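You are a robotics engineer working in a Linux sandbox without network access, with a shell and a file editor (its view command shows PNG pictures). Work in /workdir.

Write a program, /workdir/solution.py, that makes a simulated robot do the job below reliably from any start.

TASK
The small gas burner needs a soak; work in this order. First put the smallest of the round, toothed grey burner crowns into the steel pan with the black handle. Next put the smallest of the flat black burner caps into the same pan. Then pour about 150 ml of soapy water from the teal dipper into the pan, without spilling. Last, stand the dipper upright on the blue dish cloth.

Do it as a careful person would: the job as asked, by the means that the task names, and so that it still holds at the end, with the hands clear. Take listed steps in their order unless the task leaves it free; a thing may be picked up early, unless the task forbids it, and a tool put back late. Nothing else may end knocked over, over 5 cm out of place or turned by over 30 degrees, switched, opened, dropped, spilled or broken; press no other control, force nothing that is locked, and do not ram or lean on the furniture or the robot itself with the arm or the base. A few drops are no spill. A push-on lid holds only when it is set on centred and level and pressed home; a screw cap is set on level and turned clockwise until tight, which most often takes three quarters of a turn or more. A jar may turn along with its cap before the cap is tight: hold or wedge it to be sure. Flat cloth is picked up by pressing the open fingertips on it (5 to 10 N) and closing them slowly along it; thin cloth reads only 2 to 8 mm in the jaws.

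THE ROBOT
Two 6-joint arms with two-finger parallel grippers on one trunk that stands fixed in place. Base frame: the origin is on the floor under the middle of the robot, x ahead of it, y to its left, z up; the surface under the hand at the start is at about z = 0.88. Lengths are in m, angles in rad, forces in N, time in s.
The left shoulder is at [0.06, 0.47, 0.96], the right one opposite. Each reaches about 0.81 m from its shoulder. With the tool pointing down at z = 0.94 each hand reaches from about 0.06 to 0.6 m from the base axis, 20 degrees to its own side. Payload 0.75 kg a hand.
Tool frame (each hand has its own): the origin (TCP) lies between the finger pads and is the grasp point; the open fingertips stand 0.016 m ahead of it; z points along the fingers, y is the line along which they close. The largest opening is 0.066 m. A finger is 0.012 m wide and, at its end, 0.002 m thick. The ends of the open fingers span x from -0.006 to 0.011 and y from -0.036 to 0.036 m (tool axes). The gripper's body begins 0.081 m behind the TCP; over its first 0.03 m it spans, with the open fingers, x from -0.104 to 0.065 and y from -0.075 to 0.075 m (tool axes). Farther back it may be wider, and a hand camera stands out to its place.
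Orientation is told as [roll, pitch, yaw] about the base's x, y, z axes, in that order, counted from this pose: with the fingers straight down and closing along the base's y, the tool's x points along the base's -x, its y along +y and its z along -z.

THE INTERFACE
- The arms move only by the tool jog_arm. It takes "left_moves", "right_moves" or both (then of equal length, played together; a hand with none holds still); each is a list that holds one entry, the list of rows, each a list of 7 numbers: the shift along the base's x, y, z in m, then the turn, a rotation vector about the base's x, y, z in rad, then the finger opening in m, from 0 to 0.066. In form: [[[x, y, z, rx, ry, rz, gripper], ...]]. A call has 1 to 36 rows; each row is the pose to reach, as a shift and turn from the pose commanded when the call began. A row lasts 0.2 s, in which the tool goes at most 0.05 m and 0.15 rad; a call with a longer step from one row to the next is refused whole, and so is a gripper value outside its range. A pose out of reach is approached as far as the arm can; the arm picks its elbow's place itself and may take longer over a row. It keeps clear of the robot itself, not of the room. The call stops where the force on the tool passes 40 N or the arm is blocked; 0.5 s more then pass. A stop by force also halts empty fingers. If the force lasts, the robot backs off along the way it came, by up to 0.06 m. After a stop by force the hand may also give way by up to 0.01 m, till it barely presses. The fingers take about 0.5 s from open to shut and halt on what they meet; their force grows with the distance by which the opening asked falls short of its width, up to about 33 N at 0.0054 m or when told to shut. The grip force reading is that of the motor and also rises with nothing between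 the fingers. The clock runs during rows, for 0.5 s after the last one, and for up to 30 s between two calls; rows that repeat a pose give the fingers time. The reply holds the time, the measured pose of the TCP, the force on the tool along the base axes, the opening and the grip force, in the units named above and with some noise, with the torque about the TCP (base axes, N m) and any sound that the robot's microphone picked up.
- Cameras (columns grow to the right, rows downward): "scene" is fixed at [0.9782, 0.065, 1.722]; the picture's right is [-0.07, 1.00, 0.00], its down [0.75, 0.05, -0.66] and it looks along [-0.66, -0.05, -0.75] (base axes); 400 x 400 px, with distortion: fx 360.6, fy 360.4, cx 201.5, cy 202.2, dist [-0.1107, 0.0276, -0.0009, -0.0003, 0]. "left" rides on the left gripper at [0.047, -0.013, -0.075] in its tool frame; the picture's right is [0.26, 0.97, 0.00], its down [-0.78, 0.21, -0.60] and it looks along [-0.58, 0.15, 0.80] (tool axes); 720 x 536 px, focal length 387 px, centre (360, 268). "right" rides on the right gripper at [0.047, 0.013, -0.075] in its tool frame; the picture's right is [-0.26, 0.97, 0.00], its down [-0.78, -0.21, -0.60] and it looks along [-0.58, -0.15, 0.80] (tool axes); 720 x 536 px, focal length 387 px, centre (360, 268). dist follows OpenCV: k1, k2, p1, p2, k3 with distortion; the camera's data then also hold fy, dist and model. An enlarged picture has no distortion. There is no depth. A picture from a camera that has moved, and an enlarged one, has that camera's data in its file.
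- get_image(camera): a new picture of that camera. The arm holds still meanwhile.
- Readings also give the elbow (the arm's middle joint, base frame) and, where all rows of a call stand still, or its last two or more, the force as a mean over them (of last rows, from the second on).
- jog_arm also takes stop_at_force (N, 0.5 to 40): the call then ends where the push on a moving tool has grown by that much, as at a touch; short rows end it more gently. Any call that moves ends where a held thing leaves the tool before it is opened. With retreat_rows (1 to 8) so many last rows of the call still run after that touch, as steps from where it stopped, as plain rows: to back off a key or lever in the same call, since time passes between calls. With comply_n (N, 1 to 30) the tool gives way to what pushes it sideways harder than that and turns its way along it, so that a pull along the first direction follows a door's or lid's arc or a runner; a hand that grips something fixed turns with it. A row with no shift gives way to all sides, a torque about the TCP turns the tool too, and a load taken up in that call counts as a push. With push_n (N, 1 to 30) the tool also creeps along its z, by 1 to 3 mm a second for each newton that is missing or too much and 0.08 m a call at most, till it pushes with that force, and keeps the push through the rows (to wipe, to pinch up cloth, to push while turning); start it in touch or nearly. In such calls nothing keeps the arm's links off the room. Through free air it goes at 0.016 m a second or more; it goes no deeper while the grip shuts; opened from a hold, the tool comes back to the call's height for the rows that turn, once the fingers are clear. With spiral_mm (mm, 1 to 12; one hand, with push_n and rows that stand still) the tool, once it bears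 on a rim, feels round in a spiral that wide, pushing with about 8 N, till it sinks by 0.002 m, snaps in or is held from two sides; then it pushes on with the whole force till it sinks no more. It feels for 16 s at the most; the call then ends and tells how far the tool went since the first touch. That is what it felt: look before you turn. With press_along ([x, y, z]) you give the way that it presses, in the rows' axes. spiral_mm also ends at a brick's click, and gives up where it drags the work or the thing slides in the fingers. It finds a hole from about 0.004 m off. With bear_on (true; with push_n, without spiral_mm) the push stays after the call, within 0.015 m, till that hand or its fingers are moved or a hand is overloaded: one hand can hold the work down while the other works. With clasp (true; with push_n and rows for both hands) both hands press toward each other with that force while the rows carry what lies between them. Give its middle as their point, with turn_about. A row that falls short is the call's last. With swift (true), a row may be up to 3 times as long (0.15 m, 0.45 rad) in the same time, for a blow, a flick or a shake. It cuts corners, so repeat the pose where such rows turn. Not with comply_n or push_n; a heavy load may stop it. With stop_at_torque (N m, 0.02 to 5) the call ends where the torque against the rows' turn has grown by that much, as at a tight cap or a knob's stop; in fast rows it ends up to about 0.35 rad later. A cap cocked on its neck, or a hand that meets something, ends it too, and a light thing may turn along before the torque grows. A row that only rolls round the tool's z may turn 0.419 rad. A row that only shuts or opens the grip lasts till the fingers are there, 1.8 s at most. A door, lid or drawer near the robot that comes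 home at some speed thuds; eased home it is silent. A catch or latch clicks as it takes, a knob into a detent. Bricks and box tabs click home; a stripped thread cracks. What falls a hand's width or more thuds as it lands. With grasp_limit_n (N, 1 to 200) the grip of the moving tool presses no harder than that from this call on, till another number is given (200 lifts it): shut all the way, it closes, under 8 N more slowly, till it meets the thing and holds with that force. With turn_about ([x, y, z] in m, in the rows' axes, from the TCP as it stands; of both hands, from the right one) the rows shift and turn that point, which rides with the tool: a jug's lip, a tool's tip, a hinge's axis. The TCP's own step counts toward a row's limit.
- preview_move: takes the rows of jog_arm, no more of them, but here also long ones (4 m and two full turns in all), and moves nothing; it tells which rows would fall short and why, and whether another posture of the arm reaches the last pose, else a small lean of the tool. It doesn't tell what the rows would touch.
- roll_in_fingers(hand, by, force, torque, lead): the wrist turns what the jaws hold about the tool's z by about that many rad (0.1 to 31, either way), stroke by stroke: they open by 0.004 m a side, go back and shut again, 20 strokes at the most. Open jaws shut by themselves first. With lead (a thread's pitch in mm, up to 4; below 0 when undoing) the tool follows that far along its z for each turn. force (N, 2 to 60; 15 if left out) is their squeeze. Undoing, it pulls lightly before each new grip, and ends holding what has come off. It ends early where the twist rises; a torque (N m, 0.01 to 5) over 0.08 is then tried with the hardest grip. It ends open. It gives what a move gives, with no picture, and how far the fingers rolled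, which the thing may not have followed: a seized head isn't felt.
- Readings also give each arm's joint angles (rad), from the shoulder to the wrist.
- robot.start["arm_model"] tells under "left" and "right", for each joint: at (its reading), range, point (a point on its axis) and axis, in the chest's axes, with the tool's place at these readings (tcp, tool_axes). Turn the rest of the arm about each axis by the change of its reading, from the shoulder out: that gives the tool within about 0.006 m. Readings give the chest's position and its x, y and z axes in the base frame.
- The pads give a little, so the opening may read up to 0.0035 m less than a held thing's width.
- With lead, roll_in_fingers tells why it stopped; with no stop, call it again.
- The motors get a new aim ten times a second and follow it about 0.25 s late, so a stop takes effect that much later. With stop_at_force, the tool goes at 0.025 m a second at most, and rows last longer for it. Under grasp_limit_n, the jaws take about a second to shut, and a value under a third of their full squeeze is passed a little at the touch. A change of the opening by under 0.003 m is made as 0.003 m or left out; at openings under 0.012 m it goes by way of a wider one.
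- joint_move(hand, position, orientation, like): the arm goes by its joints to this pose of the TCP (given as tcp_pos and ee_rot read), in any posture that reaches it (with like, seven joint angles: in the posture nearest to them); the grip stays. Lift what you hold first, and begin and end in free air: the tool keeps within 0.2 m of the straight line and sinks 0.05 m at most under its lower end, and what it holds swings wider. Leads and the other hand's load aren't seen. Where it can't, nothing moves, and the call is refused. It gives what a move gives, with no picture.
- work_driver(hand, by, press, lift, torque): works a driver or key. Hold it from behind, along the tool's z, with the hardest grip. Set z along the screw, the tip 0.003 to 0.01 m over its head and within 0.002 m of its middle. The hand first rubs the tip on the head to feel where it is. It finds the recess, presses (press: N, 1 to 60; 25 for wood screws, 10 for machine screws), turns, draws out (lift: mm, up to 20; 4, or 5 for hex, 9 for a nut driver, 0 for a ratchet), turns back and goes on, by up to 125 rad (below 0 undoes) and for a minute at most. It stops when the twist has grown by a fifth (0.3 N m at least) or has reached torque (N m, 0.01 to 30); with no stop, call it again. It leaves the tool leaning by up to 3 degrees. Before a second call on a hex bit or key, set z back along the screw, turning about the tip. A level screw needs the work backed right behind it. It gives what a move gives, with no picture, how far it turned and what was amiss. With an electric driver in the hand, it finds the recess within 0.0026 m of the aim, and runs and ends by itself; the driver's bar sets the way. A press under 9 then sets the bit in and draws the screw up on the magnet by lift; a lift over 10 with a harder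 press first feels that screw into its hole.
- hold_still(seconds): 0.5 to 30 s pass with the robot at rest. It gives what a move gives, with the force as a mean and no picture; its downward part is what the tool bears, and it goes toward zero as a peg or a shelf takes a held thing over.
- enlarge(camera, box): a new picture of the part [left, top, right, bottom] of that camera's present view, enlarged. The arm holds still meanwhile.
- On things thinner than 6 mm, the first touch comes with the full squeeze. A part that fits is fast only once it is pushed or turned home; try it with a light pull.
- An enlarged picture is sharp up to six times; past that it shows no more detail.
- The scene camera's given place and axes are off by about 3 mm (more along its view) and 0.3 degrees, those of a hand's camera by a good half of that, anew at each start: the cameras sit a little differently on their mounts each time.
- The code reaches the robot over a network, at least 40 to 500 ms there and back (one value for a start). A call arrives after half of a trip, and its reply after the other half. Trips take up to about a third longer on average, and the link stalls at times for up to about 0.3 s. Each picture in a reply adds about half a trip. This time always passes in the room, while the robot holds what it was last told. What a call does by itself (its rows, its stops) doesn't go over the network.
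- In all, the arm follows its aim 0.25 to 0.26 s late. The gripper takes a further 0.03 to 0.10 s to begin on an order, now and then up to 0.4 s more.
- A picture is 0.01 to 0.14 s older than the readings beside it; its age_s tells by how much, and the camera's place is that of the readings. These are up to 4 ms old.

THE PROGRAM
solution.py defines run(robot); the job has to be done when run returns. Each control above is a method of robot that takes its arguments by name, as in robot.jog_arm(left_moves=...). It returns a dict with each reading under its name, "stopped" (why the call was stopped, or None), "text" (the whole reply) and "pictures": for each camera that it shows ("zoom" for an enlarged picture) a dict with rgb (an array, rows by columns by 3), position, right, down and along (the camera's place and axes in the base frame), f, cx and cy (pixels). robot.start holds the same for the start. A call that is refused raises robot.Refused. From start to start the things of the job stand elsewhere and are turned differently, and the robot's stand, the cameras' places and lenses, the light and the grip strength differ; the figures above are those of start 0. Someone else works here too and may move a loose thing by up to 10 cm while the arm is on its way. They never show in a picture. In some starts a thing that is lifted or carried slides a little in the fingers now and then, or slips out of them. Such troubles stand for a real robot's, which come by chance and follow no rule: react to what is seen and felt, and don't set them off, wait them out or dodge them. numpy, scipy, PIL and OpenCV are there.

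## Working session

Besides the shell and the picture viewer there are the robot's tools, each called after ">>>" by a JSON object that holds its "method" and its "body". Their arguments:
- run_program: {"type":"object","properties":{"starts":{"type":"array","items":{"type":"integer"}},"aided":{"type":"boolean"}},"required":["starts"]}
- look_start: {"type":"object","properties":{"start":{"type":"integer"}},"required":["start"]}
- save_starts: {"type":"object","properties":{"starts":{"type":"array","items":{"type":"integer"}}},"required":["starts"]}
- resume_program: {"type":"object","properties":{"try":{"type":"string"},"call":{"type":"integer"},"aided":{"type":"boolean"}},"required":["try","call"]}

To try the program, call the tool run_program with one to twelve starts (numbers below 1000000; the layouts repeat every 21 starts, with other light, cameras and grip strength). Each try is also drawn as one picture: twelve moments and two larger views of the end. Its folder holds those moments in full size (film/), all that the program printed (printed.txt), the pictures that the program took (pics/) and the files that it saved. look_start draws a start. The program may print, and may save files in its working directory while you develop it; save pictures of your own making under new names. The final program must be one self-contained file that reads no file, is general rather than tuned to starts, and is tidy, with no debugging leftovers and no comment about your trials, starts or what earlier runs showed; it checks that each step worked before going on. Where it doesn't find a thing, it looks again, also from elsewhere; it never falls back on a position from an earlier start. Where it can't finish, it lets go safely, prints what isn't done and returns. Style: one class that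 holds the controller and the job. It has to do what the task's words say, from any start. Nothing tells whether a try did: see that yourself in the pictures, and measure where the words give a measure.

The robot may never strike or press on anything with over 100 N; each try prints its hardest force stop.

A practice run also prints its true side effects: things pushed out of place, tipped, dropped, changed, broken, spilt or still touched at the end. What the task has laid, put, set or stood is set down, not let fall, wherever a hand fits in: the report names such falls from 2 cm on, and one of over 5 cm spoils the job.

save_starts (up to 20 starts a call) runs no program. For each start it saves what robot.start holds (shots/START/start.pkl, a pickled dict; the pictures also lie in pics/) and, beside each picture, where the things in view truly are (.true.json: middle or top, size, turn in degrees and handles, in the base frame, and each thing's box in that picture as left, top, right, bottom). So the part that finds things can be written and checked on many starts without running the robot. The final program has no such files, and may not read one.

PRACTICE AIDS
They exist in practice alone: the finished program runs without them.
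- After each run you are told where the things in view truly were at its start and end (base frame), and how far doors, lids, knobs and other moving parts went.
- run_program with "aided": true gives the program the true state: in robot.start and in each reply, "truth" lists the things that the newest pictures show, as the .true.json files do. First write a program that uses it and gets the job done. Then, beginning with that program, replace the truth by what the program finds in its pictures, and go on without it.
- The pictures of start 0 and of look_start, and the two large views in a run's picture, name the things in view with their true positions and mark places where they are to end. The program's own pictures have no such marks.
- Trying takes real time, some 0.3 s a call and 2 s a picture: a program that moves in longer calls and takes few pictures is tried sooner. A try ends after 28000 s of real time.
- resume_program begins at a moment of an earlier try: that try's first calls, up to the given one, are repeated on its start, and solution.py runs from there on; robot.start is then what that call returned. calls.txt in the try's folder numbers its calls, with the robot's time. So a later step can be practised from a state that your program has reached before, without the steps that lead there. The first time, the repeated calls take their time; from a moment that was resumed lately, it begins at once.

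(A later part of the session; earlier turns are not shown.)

```bash
cd /workdir; ls; ls dev runs; sed -n 1,420p dev/main.py
```

```text
dev
pics
runs
shots
solution.py
start0
dev:
base.py
caphold.py
chk_scene.py
creep.py
dbg.py
ed.py
ends.py
exp1.py
exp2.py
exp3.py
exp4.py
exp5.py
fix1.py
fix10.py
fix2.py
fix3.py
fix4.py
fix5.py
fix6.py
fix7.py
fix8.py
fix9.py
geo.py
gshow.py
harness.py
jumps.py
kin.py
main.py
main_v1.py
main_v2.py
mont.py
off.py
p_head.py
panset.py
shape.py
show.py
slide.py
t1.py
t10.py
t11.py
t12.py
t13.py
t14.py
t15.py
t16.py
t17.py
t18.py
t19.py
t2.py
t20.py
t21.py
t22.py
t23.py
t24.py
t25.py
t26.py
t27.py
t3.py
t4.py
t5.py
t6.py
t7.py
t8.py
t9.py
tr.sh

runs:
003_start0
004_start0
005_start4
006_start8
007_start0
007_start8
008_start0
008_start1
008_start6
009_start0
010_start21
010_start22
010_start23
010_start24
010_start25
010_start26
010_start27
010_start28
010_start29
010_start30
010_start31
010_start32
011_start42
011_start43
012_start0
012_start26
013_start12
013_start20
013_start6
014_start1
015_start44
015_start45
015_start46
015_start47
016_start12
016_start20
017_start37
017_start40
017_start42
017_start44
017_start46
017_start48
018_start37
018_start40
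018_start42
018_start44
018_start46
018_start48
019_start23
019_start26
019_start42
019_start44
019_start45
019_start46
019_start47
019_start48
020_start40
020_start49
020_start50
020_start51
020_start52
020_start53
020_start54
020_start55
021_start40
021_start50
021_start52
021_start55
022_start40
022_start48
022_start51
022_start52
022_start55
022_start57
023_start42
023_start44
023_start49
023_start57
"""Puts the small burner's crown and cap into the pan, pours 150 ml of soapy water on them
and stands the dipper on the dish cloth."""
from contextlib import suppress
from types import SimpleNamespace as Record

import cv2
import numpy as np
from numpy.linalg import inv, norm
from scipy.ndimage import maximum_filter1d
from scipy.optimize import least_squares
from scipy.spatial.transform import Rotation

TABLE = 0.88
TRAVEL_HEIGHT = 1.06
SKIM_HEIGHT = 0.025
OPEN = 0.066
LETTING_GO = 0.006
WANTED_ML = 150.0
UP = np.array([0.0, 0.0, 1.0])
TOOL_DOWN = np.diag([-1.0, 1.0, -1.0])
STOP_ROOM = 0.09
STRAIGHTEST_ELBOW = 0.36
BENT_ELBOW = 1.15
EASY_REACH = 0.582
JOINT_PLAY = np.array([0.002, 0.016, 0.006, 0.003, 0.003, 0.002])
LOADED_PLAY = np.array([0.003, 0.017, 0.009, 0.003, 0.006, 0.002])
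TRIES = 6


# ------------------------------------------------------------------ geometry

def turn(vector):
    return Rotation.from_rotvec(vector).as_matrix()


def turn_vector(matrix):
    return Rotation.from_matrix(matrix).as_rotvec()


def heading(angle):
    angle = np.asarray(angle, float)
    return np.stack([np.cos(angle), np.sin(angle), 0 * angle], -1)


def bearing(start, end):
    return np.arctan2(end[1] - start[1], end[0] - start[0])


def wrap(angle):
    return (angle + np.pi) % (2 * np.pi) - np.pi


def pose(position=(0, 0, 0), rotation=np.eye(3)):
    frame = np.zeros(np.broadcast_shapes(np.shape(position)[:-1], rotation.shape[:-2]) + (4, 4))
    frame[..., :3, :3], frame[..., :3, 3], frame[..., 3, 3] = rotation, position, 1
    return frame


def standing(position, yaw=0.0, height=TABLE):
    return pose([position[0], position[1], height], turn(UP * yaw))


def origin(frame):
    return frame[..., :3, 3]


def yaw_of(frame):
    return np.arctan2(frame[1, 0], frame[0, 0])


def lean_of(frame):
    return np.arccos(np.clip(abs(frame[2, 2]), 0, 1))


def apart(one, other):
    return norm(origin(one)[:2] - origin(other)[:2])


def apply(frame, points):
    return points @ np.swapaxes(frame[..., :3, :3], -1, -2) + origin(frame)[..., None, :]


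def between(start, end, count=24):
    share = np.linspace(0, 1, count)[:, None]
    spin = turn_vector(end[:3, :3] @ start[:3, :3].T)
    return pose(origin(start) + share * (origin(end) - origin(start)), turn(share * spin) @ start[:3, :3])


def rings(*radius_and_height, count=72):
    circle = heading(np.arange(count) * 2 * np.pi / count)
    return np.vstack([circle * radius + UP * height for radius, height in radius_and_height])


def finger(gap, side):
    """Corners of one finger's cross-sections from its tip to its root, in the tool's frame."""
    return np.array([[0.002 + edge * (0.007 + 0.31 * back), side * (gap / 2 + out), 0.016 - back]
                     for back in np.linspace(0, 0.072, 10) for edge in (-1, 1)
                     for out in (0.1 * back, 0.002 + 0.375 * back)])


def block(*spans):
    return np.stack(np.meshgrid(*spans), -1).reshape(-1, 3)


def hand_parts(gap):
    return [finger(gap, -1), finger(gap, 1), block((-0.03, 0.065), (-0.075, 0.075), (-0.16, -0.078)),
            block((-0.104, -0.03), (-0.025, 0.025), (-0.125, -0.078))]


def fingers(gap):
    return np.vstack([finger(gap, -1), finger(gap, 1)])


PALM = block(np.linspace(-0.104, 0.065, 12), np.linspace(-0.075, 0.075, 7), -0.078)


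# ------------------------------------------------------------------ kinematics

def chain(arm, angles):
    """The tool's frames at rows of joint angles, and their Jacobians."""
    frame, axes, points = pose(np.zeros((len(angles), 3))), [], []
    for axis, point, angle in zip(arm.axes, arm.points, (angles - arm.home).T):
        axes.append(frame[:, :3, :3] @ axis)
        points.append(frame[:, :3, :3] @ point + origin(frame))
        rotation = turn(angle[:, None] * axis)
        frame = frame @ pose(point - rotation @ point, rotation)
    frame, axes = frame @ arm.tool, np.stack(axes, 1)
    sweeps = np.cross(axes, origin(frame)[:, None] - np.stack(points, 1))
    return frame, np.concatenate([sweeps, 0.2 * axes], 2).transpose(0, 2, 1)


def true_tool(arm, angles):
    return pose(arm.shift) @ chain(arm, np.atleast_2d(angles) + arm.offsets)[0]


def solve(arm, frames):
    """Joint readings that truly bring the tool to the frames; not numbers where it cannot get."""
    frames = pose(-arm.shift) @ np.reshape(frames, (-1, 4, 4))
    angles = np.tile([0, 0, 1.3, 0, 1.5, 0.0], (len(frames), 1))
    way = origin(frames) - arm.points[1]
    angles[:, 0] = np.arctan2(way[:, 1], way[:, 0])
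    for _ in range(30):
        reached, jacobian = chain(arm, angles)
        spin = turn_vector(frames[:, :3, :3] @ reached[:, :3, :3].transpose(0, 2, 1))
        miss = np.c_[origin(frames) - origin(reached), 0.2 * spin]
        if np.abs(miss).max() < 1e-5:
            break
        across = jacobian.transpose(0, 2, 1)
        step = np.linalg.solve(across @ jacobian + 1e-5 * np.eye(6), across @ miss[..., None])[..., 0]
        angles += step / np.maximum(1, np.abs(step).max(1, keepdims=True) / 0.4)
    angles -= arm.offsets
    angles[:, 5] = wrap(angles[:, 5])
    angles[norm(miss, axis=1) > 1e-3] = np.nan
    return angles


def continuous(roll, angles):
    """Paths of joint angles with the wrist's roll going on from `roll` without a jump."""
    angles = angles.copy()
    steps = wrap(np.diff(angles[..., 5], axis=-1, prepend=roll))
    angles[..., 5] = roll + np.cumsum(steps, -1)
    return angles


def margin(arm, angles):
    """How far the joints stay from their stops."""
    return np.nan_to_num(np.minimum(angles - arm.limits[0], arm.limits[1] - angles).min(-1), nan=-1.0)


# ------------------------------------------------------------------ pictures

def view_of(picture):
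    axes = Rotation.from_matrix(np.c_[picture['right'], picture['down'], picture['along']]).as_matrix()
    return Record(rgb=picture['rgb'], frame=pose(picture['position'], axes), dist=picture.get('dist', (0, 0)),
                  focal=np.array([picture['f'], picture.get('fy', picture['f'])]),
                  centre=np.array([picture['cx'], picture['cy']]),
                  free=np.pad(np.ones(np.subtract(picture['rgb'].shape[:2], 4), np.float32), 2))


def project(view, points):
    local = (points - origin(view.frame)) @ view.frame[:3, :3]
    ray = local[..., :2] / np.maximum(local[..., 2:], 1e-3)
    square = np.minimum((ray ** 2).sum(-1, keepdims=True), 1.5)
    return ray * (1 + view.dist[0] * square + view.dist[1] * square ** 2) * view.focal + view.centre


def pixel_size(view, point):
    return norm(point - origin(view.frame)) / view.focal[0]


def sample(image, pixels):
    pixels = np.clip(pixels - 0.5, -1e4, 1e4).astype(np.float32)
    return cv2.remap(image, pixels[..., 0], pixels[..., 1], cv2.INTER_LINEAR, borderMode=cv2.BORDER_REPLICATE)


def cover(view, points, border):
    """Marks the part of a picture that a convex body hides."""
    hull = cv2.convexHull(np.int32(np.clip(project(view, points), -1e4, 1e4)))
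    cv2.fillConvexPoly(view.free, hull, 0)
    cv2.polylines(view.free, [hull], True, 0, 2 * border)


def level_grid(middle, height, half, step):
    span = np.arange(-half, half + 1e-9, step)
    return np.stack(np.broadcast_arrays(middle[0] + span[:, None], middle[1] + span, height), -1)


def darkness(view):
    grey = view.rgb.mean(2, dtype=np.float32)
    return -grey / max(np.percentile(grey, 80), 30)


def tealness(view):
    return view.rgb @ np.float32([-1, 2, -1]) / 120


def ring_score(image, free, radius, soft, signed):
    """How much of a circle of this radius (in cells) round each cell runs along an edge."""
    smooth = cv2.GaussianBlur(image, (0, 0), 1.0)
    slope = -np.gradient(smooth, axis=0) - 1j * np.gradient(smooth, axis=1)
    slope = free * slope / (np.abs(slope) + soft)
    span = np.arange(-int(radius) - 3, int(radius) + 4)
    offset = span[:, None] + 1j * span
    weight = np.exp(-0.5 * (np.abs(offset) - radius) ** 2)
    outward = offset / np.maximum(np.abs(offset), 1)
    terms = [(slope ** power, outward ** power * weight / weight.sum()) for power in ((1, 2) if signed else (2,))]
    return sum(cv2.filter2D(np.float32(part(field)), -1, np.float32(part(kernel)), borderType=cv2.BORDER_CONSTANT)
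               for field, kernel in terms for part in (np.real, np.imag)) / len(terms)


def candidates(view, kind, middle, half):
    """Places within `half` of the middle where a thing of this kind may stand, the likeliest first."""
    step = 0.002
    cells = level_grid(middle, TABLE + kind.height, half + kind.radius + 0.01, step)
    pixels = project(view, cells)
    image = cv2.GaussianBlur(kind.image(view), (0, 0), max(0.3, 0.4 * step / pixel_size(view, middle)))
    score = ring_score(sample(image, pixels), sample(view.free, pixels), kind.radius / step, kind.soft, kind.signed)
    score[np.abs(cells[..., :2] - middle[:2]).max(-1) > half] = 0
    best = (score >= cv2.dilate(score, np.ones((15, 15)))) & (score > 0.1)
    return cells[best][np.argsort(-score[best])]


def handle_direction(view, kind, place):
    """The direction in which a bar of the handle's colour leaves the vessel, and how clearly it does."""
    angles = np.arange(0, 2 * np.pi, 0.02)
    axis = np.linspace(*kind.handle, 30)[7:-4]
    bar = heading(angles)[:, None] * axis[:, :1] + UP * axis[:, 2:] + [*place[:2], TABLE]
    aside = heading(angles + np.pi / 2)[:, None]
    coloured = np.float32(kind.image(view) > kind.handle_tone)
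    coloured = cv2.GaussianBlur(coloured, (0, 0), 0.003 / pixel_size(view, place))
    left, middle, right = (sample(coloured, project(view, bar + aside * shift)) for shift in (-0.022, 0, 0.022))
    free = sample(view.free, project(view, bar))
    score = (free * middle * (1 - 0.6 * np.maximum(left, right))).mean(1) + 0.3 * (free * middle).min(1)
    score = cv2.GaussianBlur(np.tile(score, 3)[None], (0, 0), 3)[0, len(angles):-len(angles)]
    return wrap(angles[np.argmax(score)]), score.max()


def is_toothed(view, frame):
    image = cv2.GaussianBlur(darkness(view), (0, 0), max(0.7, 0.0005 / pixel_size(view, origin(frame))))
    circle = rings((0.018, CROWN.height + 0.005), count=240)
    profile = np.tile(sample(image, project(view, apply(frame, circle))[None]), 3)
    return np.median(np.abs(profile - cv2.GaussianBlur(profile, (0, 0), 4))) > 0.014


def outline(view, frame, parts):
    """Points on the outline of a thing made of convex parts: (own points, pixels, outward normals)."""
    hulls, found = [], []
    for cloud, count in parts:
        corners = project(view, apply(frame, cloud)).astype(np.float32)
        hull = cv2.convexHull(corners, returnPoints=False)[:, 0]
        hulls.append(corners[hull])
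        hull = np.r_[hull, hull[0]]
        way = np.r_[0, np.cumsum(norm(np.diff(corners[hull], axis=0), axis=1))]
        stops = np.arange(count) * way[-1] / count
        points = np.stack([np.interp(stops, way, axis) for axis in cloud[hull].T], -1)
        pixels = project(view, apply(frame, points))
        along = np.roll(pixels, -1, 0) - np.roll(pixels, 1, 0)
        found.append(np.c_[points, pixels, along[:, ::-1] * [1, -1] / (norm(along, axis=1, keepdims=True) + 1e-9)])
    found = np.array([row for own, rows in zip(hulls, found) for row in rows
                      if all(hull is own or cv2.pointPolygonTest(hull, tuple(row[3:5]), True) < -2 for hull in hulls)])
    return found[:, :3], found[:, 3:5], found[:, 5:]


def edge_offsets(image, pixels, normals, reach, signed):
    """How far along each normal the image falls off most steeply, and by how much it falls there."""
    steps = np.arange(-int(reach) - 3, int(reach) + 3.1, 0.5)
    profile = sample(image, pixels[:, None] + normals[:, None] * steps[:, None])
    fall = profile[:, :-6] - profile[:, 6:]
    if not signed:
        fall = cv2.GaussianBlur(np.abs(fall), (7, 1), 0)
    steps = steps[3:-3]
    best = np.argmax(fall * (1 - 0.4 * (steps / steps[-1]) ** 2), axis=1)
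    height = fall[np.arange(len(fall)), best]
    weight = np.maximum(fall - 0.6 * height[:, None], 0) * (np.abs(steps - steps[best, None]) <= 2.5) + 1e-12
    return weight @ steps / weight.sum(1), height


def fit(view, kind, frame, spread, reach, pivot=(0, 0, 0)):
    """Moves a thing's outline onto the picture's edges, which lie within `reach` of it. `spread` tells how far
    it may shift and turn about its `pivot`. Returns its frame and the share of its visible outline that was found."""
    image = cv2.GaussianBlur(kind.image(view), (0, 0), 0.8)
    size, spread, change = pixel_size(view, origin(frame)), np.array(spread), np.zeros(6)

    def moved(x):
        about = frame @ pose(pivot)
        return pose(origin(about) + x[:3] * spread[:3], turn(x[3:] * spread[3:]) @ about[:3, :3]) @ inv(pose(pivot))

    def misses(x):
        return ((project(view, apply(moved(x), points)) - edges) * normals).sum(1)[seen] * size

    def cost(x):
        miss = misses(x) / max(reach / 5, 0.5 * size)
        return np.r_[np.sign(miss) * np.sqrt(np.log1p(miss ** 2)) * 0.7, x]

    for reach in np.geomspace(reach, 0.0015, 5):
        points, pixels, normals = outline(view, moved(change), kind.parts)
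        offsets, falls = edge_offsets(image, pixels, normals, max(reach / size, 1.5), kind.signed)
        edges = pixels + normals * offsets[:, None]
        seen = (falls > kind.contrast) & (sample(view.free, edges[None])[0] > 0.99)
        change = least_squares(cost, change, max_nfev=12).x
    visible = max(sample(view.free, pixels[None]).sum(), 0.6 * len(points))
    return moved(change), np.sum(np.abs(misses(change)) < max(0.0009, size)) / visible


# ------------------------------------------------------------------ the things

CROWN = Record(name='crown', gap=0.046, radius=0.023, height=0.015, top=0.02, handle=None, toothed=True,
               rim=0.012, tips=0.005, pitch=0.375,
               image=darkness, signed=True, soft=0.04, contrast=0.06, share=0.35, tilt_error=1.0,
               parts=[(rings((0.0236, 0.012), (0.0236, 0.014), (0.0213, 0.02)), 60)])
CAP = Record(name='cap', gap=0.053, radius=0.0265, height=0.003, top=0.005, handle=None, toothed=False,
             rim=0.001, tips=-0.003, pitch=0.0,
             image=darkness, signed=True, soft=0.04, contrast=0.1, share=0.55, tilt_error=0.02,
             parts=[(rings((0.0265, 0.0008), (0.0265, 0.0035), (0.0251, 0.005)), 60)])
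PAN = Record(name='pan', radius=0.068, height=0.071, top=0.072, inside=0.064, floor=0.004,
             handle=np.array([[0.08, 0, 0.06], [0.21, 0, 0.087]]), handle_tone=-0.42,
             image=darkness, signed=False, soft=0.01, contrast=0.1, share=0.48, tilt_error=0.05,
             parts=[(np.vstack([rings((0.0682, 0.071)), [[x, 40 * x * x - 0.076, 0.071] for x in (-.008, 0, .008)]]), 100)])
DIPPER = Record(name='dipper', gap=0.02, radius=0.075, height=0.082, top=0.088,
                handle=np.array([[0.08, 0, 0.078], [0.2, 0, 0.084]]), handle_tone=0.45,
                image=tealness, signed=True, soft=0.05, contrast=0.15, share=0.35, tilt_error=0.012,
                parts=[(rings((0.0752, 0.079), (0.0752, 0.082), (0.074, 0.083)), 100),
                       (rings((0.071, 0.078), (0.0563, 0.0025), (0.0538, 0)), 100),
                       (np.array([[x, side * width, z] for x, width, heights in
                                  ((0.08, 0.011, (0.0745, 0.0825)), (0.19, 0.0131, (0.0815, 0.0863)))
                                  for side in (-1, 1) for z in heights]), 60)])
KINDS = {kind.name: kind for kind in (CROWN, CAP, PAN, DIPPER)}
CLOTH_SIDE = 0.2

# The hand takes the dipper's handle from its sides, leaning back so that the handle's end bears under the hand.
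HANDLE_ROTATION = turn(UP * np.pi) @ turn([0, -0.5, 0]) @ TOOL_DOWN
HANDLE_GRIP = pose(np.array([0.11, 0, 0.082]) + 0.03 * HANDLE_ROTATION[:, 2], HANDLE_ROTATION)
GRIPPED = np.array([0.11, 0, 0.078])
DIPPER_BOWL = np.vstack([rings((0.056, 0), (0.062, 0.03), (0.076, 0.08), count=24), rings((0.03, 0), count=8)])
DIPPER_BODY = np.vstack([DIPPER_BOWL, block(np.linspace(0.09, 0.207, 8), 0, 0.076)])
# A slow stream runs down the dipper's wall and leaves it at the foot, so foot and spout both go over the pan.
DIPPER_FOOT = np.array([0, -0.056, 0])
DIPPER_LIP = np.array([0, -0.085, 0.083])
FOOT_BEHIND = 0.024
CARRY_HEIGHT = 1.0
DRY_TILT = 0.2
# The water stands over the lip before it runs: about so many millilitres stay in beyond what a level allows.
HELD_BACK = 101.0
# Water is this share of the volume that the cone under its visible edge has.
FILLED_SHARE = 0.885


def water_below(tilt, point):
    """Millilitres that the dipper holds under a level through its own `point` when it is tilted to its spout."""
    heights = np.arange(0.0025, 0.085, 0.001)
    radii = 0.0545 + 0.19 * heights
    cut = np.clip((point[1] + (point[2] - heights) / np.tan(max(tilt, 0.03))) / radii, -1, 1)
    return FILLED_SHARE * 1000 * np.sum(radii ** 2 * (np.pi - np.arccos(cut) + cut * np.sqrt(1 - cut ** 2)))


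def water_line(view, frame):
    """Height of the water over the dipper's foot at points round its wall; not numbers where it is hidden."""
    angles = np.radians(np.arange(-60, 241, 2.0))
    heights = np.arange(0.076, 0.025, -0.00025)
    wall = apply(frame, heading(angles)[:, None] * (0.0545 + 0.19 * heights)[:, None] + UP * heights[:, None])
    colours = sample(cv2.GaussianBlur(view.rgb.astype(np.float32), (0, 0), 0.8), project(view, wall))
    teal = colours[..., 0] < 0.55 * colours[..., 1]
    dry = np.clip(np.argmin(teal, axis=1), 0, len(heights) - 1)
    rows = np.arange(len(angles))
    toward = origin(view.frame) - origin(frame)
    facing = heading(angles) @ frame[:3, :3].T @ toward / norm(toward[:2]) < -0.35
    below = colours[rows, np.minimum(dry + 20, len(heights) - 1)].mean(1)
    good = facing & (dry > 4) & (below > 0.45 * np.median(below[facing]))
    return np.where(good, (wall[rows, dry, 2] - origin(frame)[2]) / frame[2, 2], np.nan)


class Soak:
    """The controller of both arms and the job."""

    def __init__(self, robot):
        self.robot = robot
        self.left, self.right = self.describe('left'), self.describe('right')
        self.note(robot.start)
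        self.scene = view_of(robot.start['pictures']['scene'])
        self.scene_shift = np.zeros(3)
        self.places, self.marks = {}, {}
        self.hold = None
        self.held_back, self.full, self.poured, self.tipped = HELD_BACK, None, 0.0, 0.0

    # -------------------------------------------------------------- arms

    def describe(self, name):
        start = self.robot.start
        model, chest = start['arm_model'][name], np.array(start['chest position'])
        home, limits, points, axes = (np.delete(model[key], 2, 0) for key in ('at', 'range', 'point', 'axis'))
        limits = limits + [STOP_ROOM, -STOP_ROOM]
        limits[2, 0] = max(limits[2, 0], STRAIGHTEST_ELBOW)
        read = pose(start[name + '_tcp_pos'], Rotation.from_euler('xyz', start[name + '_ee_rot']).as_matrix() @ TOOL_DOWN)
        return Record(name=name, home=home, limits=limits.T, points=points + chest, axes=axes / norm(axes, axis=1)[:, None],
                      tool=pose(model['tcp'] + chest, Rotation.from_matrix(np.transpose(model['tool_axes'])).as_matrix()),
                      mount=inv(read) @ view_of(start['pictures'][name]).frame, mount_shift=np.zeros(3),
                      offsets=np.zeros(6), shift=np.zeros(3), sights=[], opening=OPEN, holding=None, taken=None,
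                      asked=np.delete(start[name + '_joint angles'], 2), slack=np.zeros(6))

    def note(self, reply):
```

```bash
cd /workdir; sed -n 420,800p dev/main.py
```

```text
    def note(self, reply):
        for arm in (self.left, self.right):
            arm.angles = np.delete(reply[arm.name + '_joint angles'], 2)
            arm.gap = reply[arm.name + '_finger_gap']
        return reply

    def tool(self, arm):
        return true_tool(arm, arm.angles)[0]

    def jog(self, arm, path):
        """One call through rows of joint angles. A joint that turns back is also asked to take up its play.
        False if the arm was stopped."""
        reach = norm((origin(self.tool(arm)) - arm.points[1])[:2])
        play = (LOADED_PLAY if arm.holding is DIPPER else JOINT_PLAY) * [1, reach / 0.4, 1, 1, 1, 1]
        before, lag = arm.angles, arm.asked - arm.angles
        slack, anchor, aims = arm.slack, arm.angles, [arm.asked]
        for angles in path:
            moved = np.abs(angles - anchor) > 0.002
            slack = np.where(moved, np.sign(angles - anchor) * play, slack)
            anchor = np.where(moved, angles, anchor)
            aims.append(np.clip(angles + lag + slack - arm.slack, arm.limits[0] + 0.01, arm.limits[1] - 0.01))
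        frames = chain(arm, np.array(aims + aims[-1:] * 2))[0]
        spins = turn_vector(frames[1:, :3, :3] @ frames[0, :3, :3].T)
        rows = np.c_[origin(frames[1:]) - origin(frames[0]), spins, np.full(len(spins), arm.opening)]
        reply = self.note(self.robot.jog_arm(**{arm.name + '_moves': [rows.tolist()]}))
        stopped = reply['stopped'] or 'out of reach' in reply['text']
        arm.asked = arm.angles if stopped else aims[-1]
        stuck = np.clip(arm.slack + arm.asked - arm.angles - lag, -play, play)
        arm.slack = np.where(np.abs(arm.angles - before) > 0.002, slack, stuck)
        self.check_load(arm)
        return not stopped

    @staticmethod
    def check_load(arm):
        if arm.holding and arm.gap < 0.004:
            kind, arm.holding = arm.holding, None
            raise RuntimeError(f'the {kind.name} slipped out of the hand')

    def glide(self, arm, path, speed):
        """Goes along a path of joint angles, easing in and out. False if the arm was stopped."""
        path = np.clip(np.vstack([arm.angles, path]), arm.limits[0] + 0.02, arm.limits[1] - 0.02)
        frames = chain(arm, path)[0]
        shifts = norm(np.diff(origin(frames), axis=0), axis=1)
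        spins = norm(turn_vector(frames[1:, :3, :3] @ frames[:-1, :3, :3].transpose(0, 2, 1)), axis=1)
        way = np.r_[0, np.cumsum(np.maximum(shifts / 0.018, spins / 0.06) / speed + 1e-9)]
        calls = int(way[-1] // 32) + 1
        share = np.linspace(0, 1, int(way[-1] / calls) + 3)[1:]
        stops = (np.arange(calls)[:, None] + share ** 2 * (3 - 2 * share)) * way[-1] / calls
        return all(self.jog(arm, np.stack([np.interp(row, way, joint) for joint in path.T], -1)) for row in stops)

    def follow(self, arm, path, speed=1.0):
        """Goes to the end of a path. A stretched arm's own friction can stop it; it then goes on more slowly."""
        if np.isnan(path).any():
            raise RuntimeError(f'the {arm.name} arm does not reach there')
        for slower in (1, 2, 3):
            if self.glide(arm, path, speed / slower):
                return
            if arm.angles[2] > BENT_ELBOW:
                break
            path = path[np.argmin(norm(path - arm.angles, axis=1)):]
        raise RuntimeError(f'the {arm.name} arm was stopped')

    def move(self, arm, frame, speed=1.0, within=None):
        """Goes straight to the frame, and once or twice more if it comes to rest over `within` off it."""
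        for _ in range(3):
            self.follow(arm, continuous(arm.angles[5], solve(arm, between(self.tool(arm), frame, 12))), speed)
            miss = inv(frame) @ self.tool(arm)
            if within is None or max(norm(origin(miss)), 0.1 * norm(turn_vector(miss[:3, :3]))) < within:
                return

    def travel(self, arm, frame):
        """Goes to the frame by way of a height that clears everything on the table."""
        stops = [arm.angles]
        for end in (self.tool(arm), frame):
            lifts = np.linspace(max(0, TRAVEL_HEIGHT - end[2, 3]), 0, 8)
            angles = solve(arm, pose(lifts[:, None] * UP) @ end)
            stops += list(angles[margin(arm, angles) > 0.05][:1])
        stops.append(solve(arm, frame)[0])
        self.follow(arm, np.vstack([np.linspace(a, b, 12) for a, b in zip(stops, stops[1:])]))

    @staticmethod
    def before(arm, frame, back):
        """The tool's frame `back` before the given one, pitched and twisted no more than the joints need."""
        changes = block(0, np.arange(10) * -0.05, np.arange(-5, 6) * 0.05)
        frames = frame @ pose(rotation=turn(changes @ HANDLE_ROTATION)) @ pose(-UP * back)
        score = 20 * np.minimum(margin(arm, solve(arm, frames)), 0.05) - norm(changes, axis=1)
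        return frames[np.argmax(score)]

    def withdraw(self, arm):
        """Draws a hand that is down among the things back along its fingers."""
        if self.tool(arm)[2, 3] < 0.97 and arm.holding is not DIPPER:
            self.move(arm, self.before(arm, self.tool(arm), 0.1), 0.5)

    def grip(self, arm, opening):
        arm.opening, arm.holding = float(np.clip(opening, 0, OPEN)), None
        self.note(self.robot.jog_arm(**{arm.name + '_moves': [[[0, 0, 0, 0, 0, 0, arm.opening]] * 5]}))

    def grasp(self, arm, kind, place):
        """Shuts the fingers on the thing that stands at the place."""
        self.grip(arm, 0)
        if abs(arm.gap - kind.gap) > 0.009:
            self.grip(arm, OPEN)
            raise RuntimeError(f'the fingers missed the {kind.name}')
        arm.holding, arm.taken, self.hold = kind, place, inv(self.tool(arm)) @ place
        del self.places[kind.name]

    def wait(self, seconds):
        self.note(self.robot.hold_still(seconds=seconds))

    def park(self, arm):
        """Takes the hand out of the scene camera's way."""
        rest = pose([0.26, arm.points[1][1], 1.13], TOOL_DOWN)
        if arm.holding is DIPPER:
            self.carry(standing((0.4, 0.22), 2.4, CARRY_HEIGHT))
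        elif norm(origin(self.tool(arm)) - origin(rest)) > 0.04:
            self.travel(arm, rest)

    def clearance(self, points, ignore=(), in_pan=False):
        """How far each cloud of points stays from the things on the table."""
        gaps = [np.ones(points.shape[:-1])]
        for name, frame in self.places.items():
            kind, local = KINDS[name], apply(inv(frame), points)
            if name in ignore:
                continue
            radius = norm(local[..., :2], axis=-1)
            beside = kind.inside - radius if in_pan and kind is PAN else radius - kind.radius - 0.004
            above = local[..., 2] - kind.top
            gaps.append(np.hypot(np.maximum(beside, 0), np.maximum(above, 0)) + np.minimum(np.maximum(beside, above), 0))
            if kind.handle is not None:
                root, end = kind.handle
                along = np.clip((local[..., :1] - root[0]) / (end[0] - root[0]), 0, 1)
                gaps.append(norm(local - root - along * (end - root), axis=-1) - 0.012)
        return np.min(gaps, axis=(0, -1))

    # -------------------------------------------------------------- seeing

    def scene_view(self, picture):
        view = view_of(picture)
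        view.frame = pose(self.scene_shift) @ view.frame
        for arm in (self.left, self.right):
            for part in hand_parts(arm.gap):
                cover(view, apply(self.tool(arm), part), 3)
        return view

    def overview(self):
        return self.scene_view(self.robot.get_image(camera='scene')['pictures']['scene'])

    def zoom(self, point, half):
        """An enlarged picture from the scene camera of what lies within `half` of the point."""
        size = self.scene.rgb.shape[0]
        width = int(np.clip(2 * half / pixel_size(self.scene, point), size / 6, size))
        corner = np.clip(project(self.scene, point) - width / 2, 0, size - width).astype(int).tolist()
        reply = self.robot.enlarge(camera='scene', box=corner + [corner[0] + width, corner[1] + width])
        return self.scene_view(reply['pictures']['zoom'])

    def camera(self, arm):
        return self.tool(arm) @ pose(arm.mount_shift) @ arm.mount

    def hand_view(self, arm):
        view = view_of(self.robot.get_image(camera=arm.name)['pictures'][arm.name])
        view.frame = self.camera(arm)
        for side in (-1, 1):
            cover(view, apply(self.tool(arm), finger(arm.gap, side)), 12)
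        if arm.holding:
            cover(view, apply(self.tool(arm), rings((0.03, 0), (0.03, 0.02))), 12)
        return view

    def spot(self, view, kind, near, half, spread, height=TABLE):
        """The frame of the thing of this kind that the picture shows best within `half` of `near`, or None."""
        known, best, best_share = self.places.get(kind.name), None, kind.share
        lowered = Record(**{**vars(view), 'frame': pose(UP * (TABLE - height)) @ view.frame})
        places = list(candidates(lowered, kind, near, half)[:4])
        for place in places + ([origin(known)] if known is not None and apart(known, pose(near)) < 0.01 else []):
            direction, clear = (0.0, 1.0) if kind.handle is None else handle_direction(view, kind, place)
            if clear < 0.4:
                if known is None or apart(known, pose(place)) > 0.025:
                    continue
                direction = yaw_of(known)
            frame, share = fit(view, kind, standing(place, direction, height), spread, 0.005)
            if share > best_share and (kind.handle is not None or is_toothed(view, frame) == kind.toothed):
                best, best_share = frame, share
        return best

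    def look_for(self, kind, near, half):
        """Looks with the scene camera; what it finds also serves the hands as a landmark."""
        view = self.zoom(np.r_[near[:2], TABLE + kind.top / 2], max(half, 0.03) + (0.03 if kind.handle is None else 0.16))
        if self.left.holding:
            cover(view, apply(self.dipper(), DIPPER_BOWL), 3)
        frame = self.spot(view, kind, near, half, (0.01, 0.01, 1e-6, 1e-6, 1e-6, 0.05))
        if frame is not None:
            mark = self.marks.get(kind.name)
            if mark is None or norm(mark.place - origin(frame)) > 0.004:
                self.marks[kind.name] = Record(place=origin(frame), error=0.004 if kind is CROWN else 0.002)
            self.places[kind.name] = frame
        return frame is not None

    def check_place(self, kind, within):
        """Breaks off if the scene camera shows that the thing has been moved."""
        place = self.places[kind.name]
        if self.look_for(kind, origin(place), 0.12) and apart(place, self.places[kind.name]) > within:
            raise RuntimeError(f'the {kind.name} is not where it was')
        self.places[kind.name] = place

    def find(self, kind):
        """Finds a thing wherever it stands: at its last place, in the whole scene, and else with a hand."""
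        known = self.places.get(kind.name)
        if known is not None and self.look_for(kind, origin(known), 0.02):
            return
        self.park(self.left)
        self.park(self.right)
        middle, half = (np.array([0.5, 0, TABLE]), 0.6) if known is None else (origin(known), 0.2)
        for _ in range(2):
            places = candidates(self.overview(), kind, middle, half)
            places = [place for place in places if 0.17 < place[0] < 0.75 and not self.in_pan(place, kind)]
            if any(self.look_for(kind, place, kind.radius) for place in places[:8]):
                return
        arm = self.left if kind is DIPPER else self.right
        places = arm.points[1] + np.vstack([reach * heading(np.sign(-arm.points[1][1]) * np.array([0.1, 0.5, 0.9, 1.2]))
                                            for reach in (0.3, 0.48)])
        likeliest = origin(self.places['pan']) if known is None and 'pan' in self.places else middle
        for place in sorted(places * [1, 1, 0] + UP * TABLE, key=lambda place: norm(place - likeliest)):
            if self.peer(arm, place, 0.22) and self.sight(arm, kind, place, 0.15):
                return
        self.places.pop(kind.name, None)
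        raise RuntimeError(f'the {kind.name} is nowhere to be seen')

    def in_pan(self, place, kind):
        return kind is not PAN and 'pan' in self.places and norm((place - origin(self.places['pan']))[:2]) < PAN.radius

    def peer(self, arm, point, distance, twist=0.0, lean=0.2):
        """Brings the hand where its camera sees the point between the fingertips. False if it cannot."""
        outward = bearing(arm.points[1], point)
        leans = lean + np.arange(0, 0.7, 0.1)
        rotations = turn(UP * outward) @ turn(leans[:, None] * [0, -1, 0]) @ turn(UP * twist) @ TOOL_DOWN
        frames = pose(point - rotations @ [0.03 - 0.4 * distance, 0, distance], rotations)
        good = margin(arm, solve(arm, frames)) > 0.1
        if good.any():
            self.travel(arm, frames[np.argmax(good)])
        return good.any()

    def sight(self, arm, kind, near=None, half=0.12):
        """Looks for a thing with the hand's camera, and learns from it how the arm's readings err."""
        sure = len(arm.sights) >= 3
        tilt = 0.02 if sure or kind is CROWN else 0.07
        spread = (0.01, 0.01, 0.004 if sure else 0.015, tilt, tilt, 0.05)
        view = self.hand_view(arm)
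        frame = self.spot(view, kind, origin(self.places[kind.name]) if near is None else near, half, spread)
        if frame is None or self.in_pan(origin(frame), kind):
            return False
        mark = self.marks.get(kind.name)
        if mark is None or norm((mark.place - origin(frame))[:2]) > (0.012 if sure else 0.06):
            mark = self.marks[kind.name] = Record(place=origin(standing(origin(frame))), error=0.03)
        seen = inv(view.frame) @ frame
        arm.sights.append(Record(angles=arm.angles, seen=seen, mark=mark, kind=kind))
        self.calibrate(arm)
        frame = self.camera(arm) @ seen
        self.places[kind.name] = standing(origin(frame), yaw_of(frame), (frame[2, 3] + TABLE) / 2)
        return True

    @staticmethod
    def calibrate(arm):
        """Fits the offsets of the arm's joints, foot and camera to all that its camera has seen."""
        marks = list({id(sight.mark): sight.mark for sight in arm.sights}.values())
        which = [[id(mark) for mark in marks].index(id(sight.mark)) for sight in arm.sights]
        angles, seen = (np.array([getattr(sight, key) for sight in arm.sights]) for key in ('angles', 'seen'))
        middles = np.array([pose(UP * sight.kind.height) for sight in arm.sights])
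        errors = 0.001 + 0.004 * norm(origin(seen), axis=1)[:, None]
        tilt_errors = np.array([[sight.kind.tilt_error] for sight in arm.sights])
        spread = np.r_[0.015, 0.015, 0.015, 0.05, 0.05, 0.02, 0.01, 0.01, 0.004, [0.0015] * 3]

        def cost(x):
            arm.offsets, arm.shift, arm.mount_shift = np.split(x[:12] * spread, [6, 9])
            places = np.array([mark.place + np.r_[shift * mark.error, 0]
                               for mark, shift in zip(marks, x[12:].reshape(-1, 2))])
            found = true_tool(arm, angles) @ pose(arm.mount_shift) @ arm.mount @ seen @ middles
            misses = (origin(found) - origin(middles) - places[which]) / errors
            return np.r_[x, misses.ravel(), (found[:, :2, 2] / tilt_errors).ravel()]

        cost(least_squares(cost, np.zeros(12 + 2 * len(marks)), loss='soft_l1', f_scale=1.5).x)

    def learn_arm(self, arm, kind, distance):
        """Looks at a thing from three sides, so that the arm's error is known before the hand goes near."""
        for twist, lean, more in ((0.0, 0.2, 0.05), (1.1, 0.4, 0.0), (-1.1, 0.1, 0.02)):
            if self.peer(arm, origin(self.places[kind.name]) + UP * kind.height, distance + more, twist, lean):
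                self.sight(arm, kind)

    def range_scene(self):
        """Corrects the scene camera's distance by the size at which it shows the standing dipper."""
        place = self.places['dipper']
        view = self.zoom(origin(place) + UP * 0.05, 0.115)
        frame, share = fit(view, DIPPER, place, (0.02, 0.02, 0.02, 1e-6, 1e-6, 0.02), 0.003)
        if share > 0.6:
            self.scene_shift = self.scene_shift + origin(place) - origin(frame)
            self.marks.clear()

    def see_cloth(self):
        """The middle of the blue cloth as the scene camera shows it now, or None."""
        view, step = self.overview(), 0.004
        if self.left.holding or 'dipper' in self.places:
            cover(view, apply(self.dipper() if self.left.holding else self.places['dipper'], DIPPER_BOWL), 2)
        cells = level_grid((0.55, 0), TABLE, 0.55, step)
        colours, free = sample(view.rgb, project(view, cells)), sample(view.free, project(view, cells))
        shade = colours.mean(2) * free
        white = np.median(colours[shade > np.percentile(shade[shade > 0], 60)], axis=0)
        red, green, blue = np.moveaxis(colours / white, 2, 0)
        votes = np.float32(free * np.where((red < 0.72 * blue) & (red > 0.45 * blue) & (green < 0.93 * blue) & (blue > 0.3), 1, -0.3))
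        around = level_grid((0, 0), 0, 0.148, step)
        squares = [np.float32(np.abs(around @ turn(UP * yaw)).max(-1) < CLOTH_SIDE / 2) for yaw in np.arange(16) * np.pi / 32]
        score = np.max([cv2.filter2D(votes, -1, square / square.sum()) for square in squares], axis=0)
        return cells[score > score.max() - 0.005].mean(0) if score.max() > 0.15 else None

    def find_cloth(self):
        middle = self.see_cloth()
        if middle is None:
            self.park(self.left)
            self.park(self.right)
            middle = self.see_cloth()
        if middle is None:
            raise RuntimeError('the cloth is nowhere to be seen')
        return middle

    # -------------------------------------------------------------- crown and cap

    def plan_pinch(self, kind):
        """The tool's frame for taking a part from the table, with level fingertips clear of its neighbours."""
        arm, place = self.right, origin(self.places[kind.name])
        yaws, pitches, _ = block(np.arange(-12, 12) * np.pi / 12, np.arange(-5, 6) * 0.125, 0).T
        rotations = turn(yaws[:, None] * UP) @ turn(pitches[:, None] * [0, 1, 0]) @ TOOL_DOWN
        lowest = np.sign(-rotations[:, 2, 0].round(3))
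        tips = np.c_[0.002 + 0.004 * lowest, 0 * lowest, 0 * lowest + 0.016]
        frames = pose(place + UP * kind.tips, rotations) @ pose(-tips)
        angles = solve(arm, frames)
        reach = np.minimum(margin(arm, angles), margin(arm, solve(arm, pose(UP * 0.11) @ frames)))
        room = self.clearance(apply(frames, np.vstack([fingers(OPEN), PALM])), ignore=[kind.name])
        score = 30 * np.minimum(room, 0.03) + 3 * np.minimum(reach, 0.2) - np.abs(np.abs(pitches) - kind.pitch)
        score -= 0.05 * np.abs(np.nan_to_num(angles[:, 5])) + 0.5 * (pitches * kind.pitch < 0)
        best = np.argmax(np.where(reach > 0.03, score, -np.inf))
        if reach[best] <= 0.03 or room[best] < -0.003:
            raise RuntimeError(f'the hand cannot get at the {kind.name}')
        return inv(pose(place)) @ frames[best]

    def close_in(self, arm, kind, aim, backs):
        """Goes down to a thing step by step, seeing after each step that it is still there."""
        self.travel(arm, aim(self.places[kind.name], backs[0]))
        for back in backs:
            place = self.places[kind.name]
            self.move(arm, aim(place, back), 0.5, 0.003)
            seen = self.sight(arm, kind) or self.look_for(kind, origin(place), 0.02)
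            if not seen or apart(place, self.places[kind.name]) > 0.015:
                raise RuntimeError(f'the {kind.name} is not where it was')

    def pick(self, kind):
        """Takes the part and lifts it just off the table."""
        arm = self.right
        self.grip(arm, OPEN)
        self.find(PAN)
        self.find(kind)
        pinch = self.plan_pinch(kind)

        def aim(place, back=0.0):
            return pose(origin(place) + UP * back) @ pinch

        self.close_in(arm, kind, aim, (0.11, 0.06, kind.top + 0.012 - kind.tips))
        place = self.places[kind.name]
        self.move(arm, aim(place, kind.top + 0.008 - kind.tips), 0.3, 0.0012)
        with suppress(RuntimeError):
            self.move(arm, aim(place), 0.3)
            if self.tool(arm)[2, 3] - aim(place)[2, 3] > 0.002 - min(kind.tips, 0):
                self.move(arm, aim(place), 0.3)
        self.grasp(arm, kind, standing(origin(self.tool(arm) @ inv(pinch))))
        self.move(arm, pose(UP * SKIM_HEIGHT) @ self.tool(arm), 0.6)

    def load(self):
        """Points of the right hand's fingers and of the part in them, in the tool's frame."""
        kind = self.right.holding
        part = rings((kind.radius, kind.rim), (0.01, 0), count=24)
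        return np.vstack([fingers(self.right.gap + LETTING_GO), apply(self.hold, part)])

    def room_for_load(self, frames):
        """How far the right hand and its part stay from the things, whether they are outside the pan or in it."""
        points = apply(frames, self.load())
```

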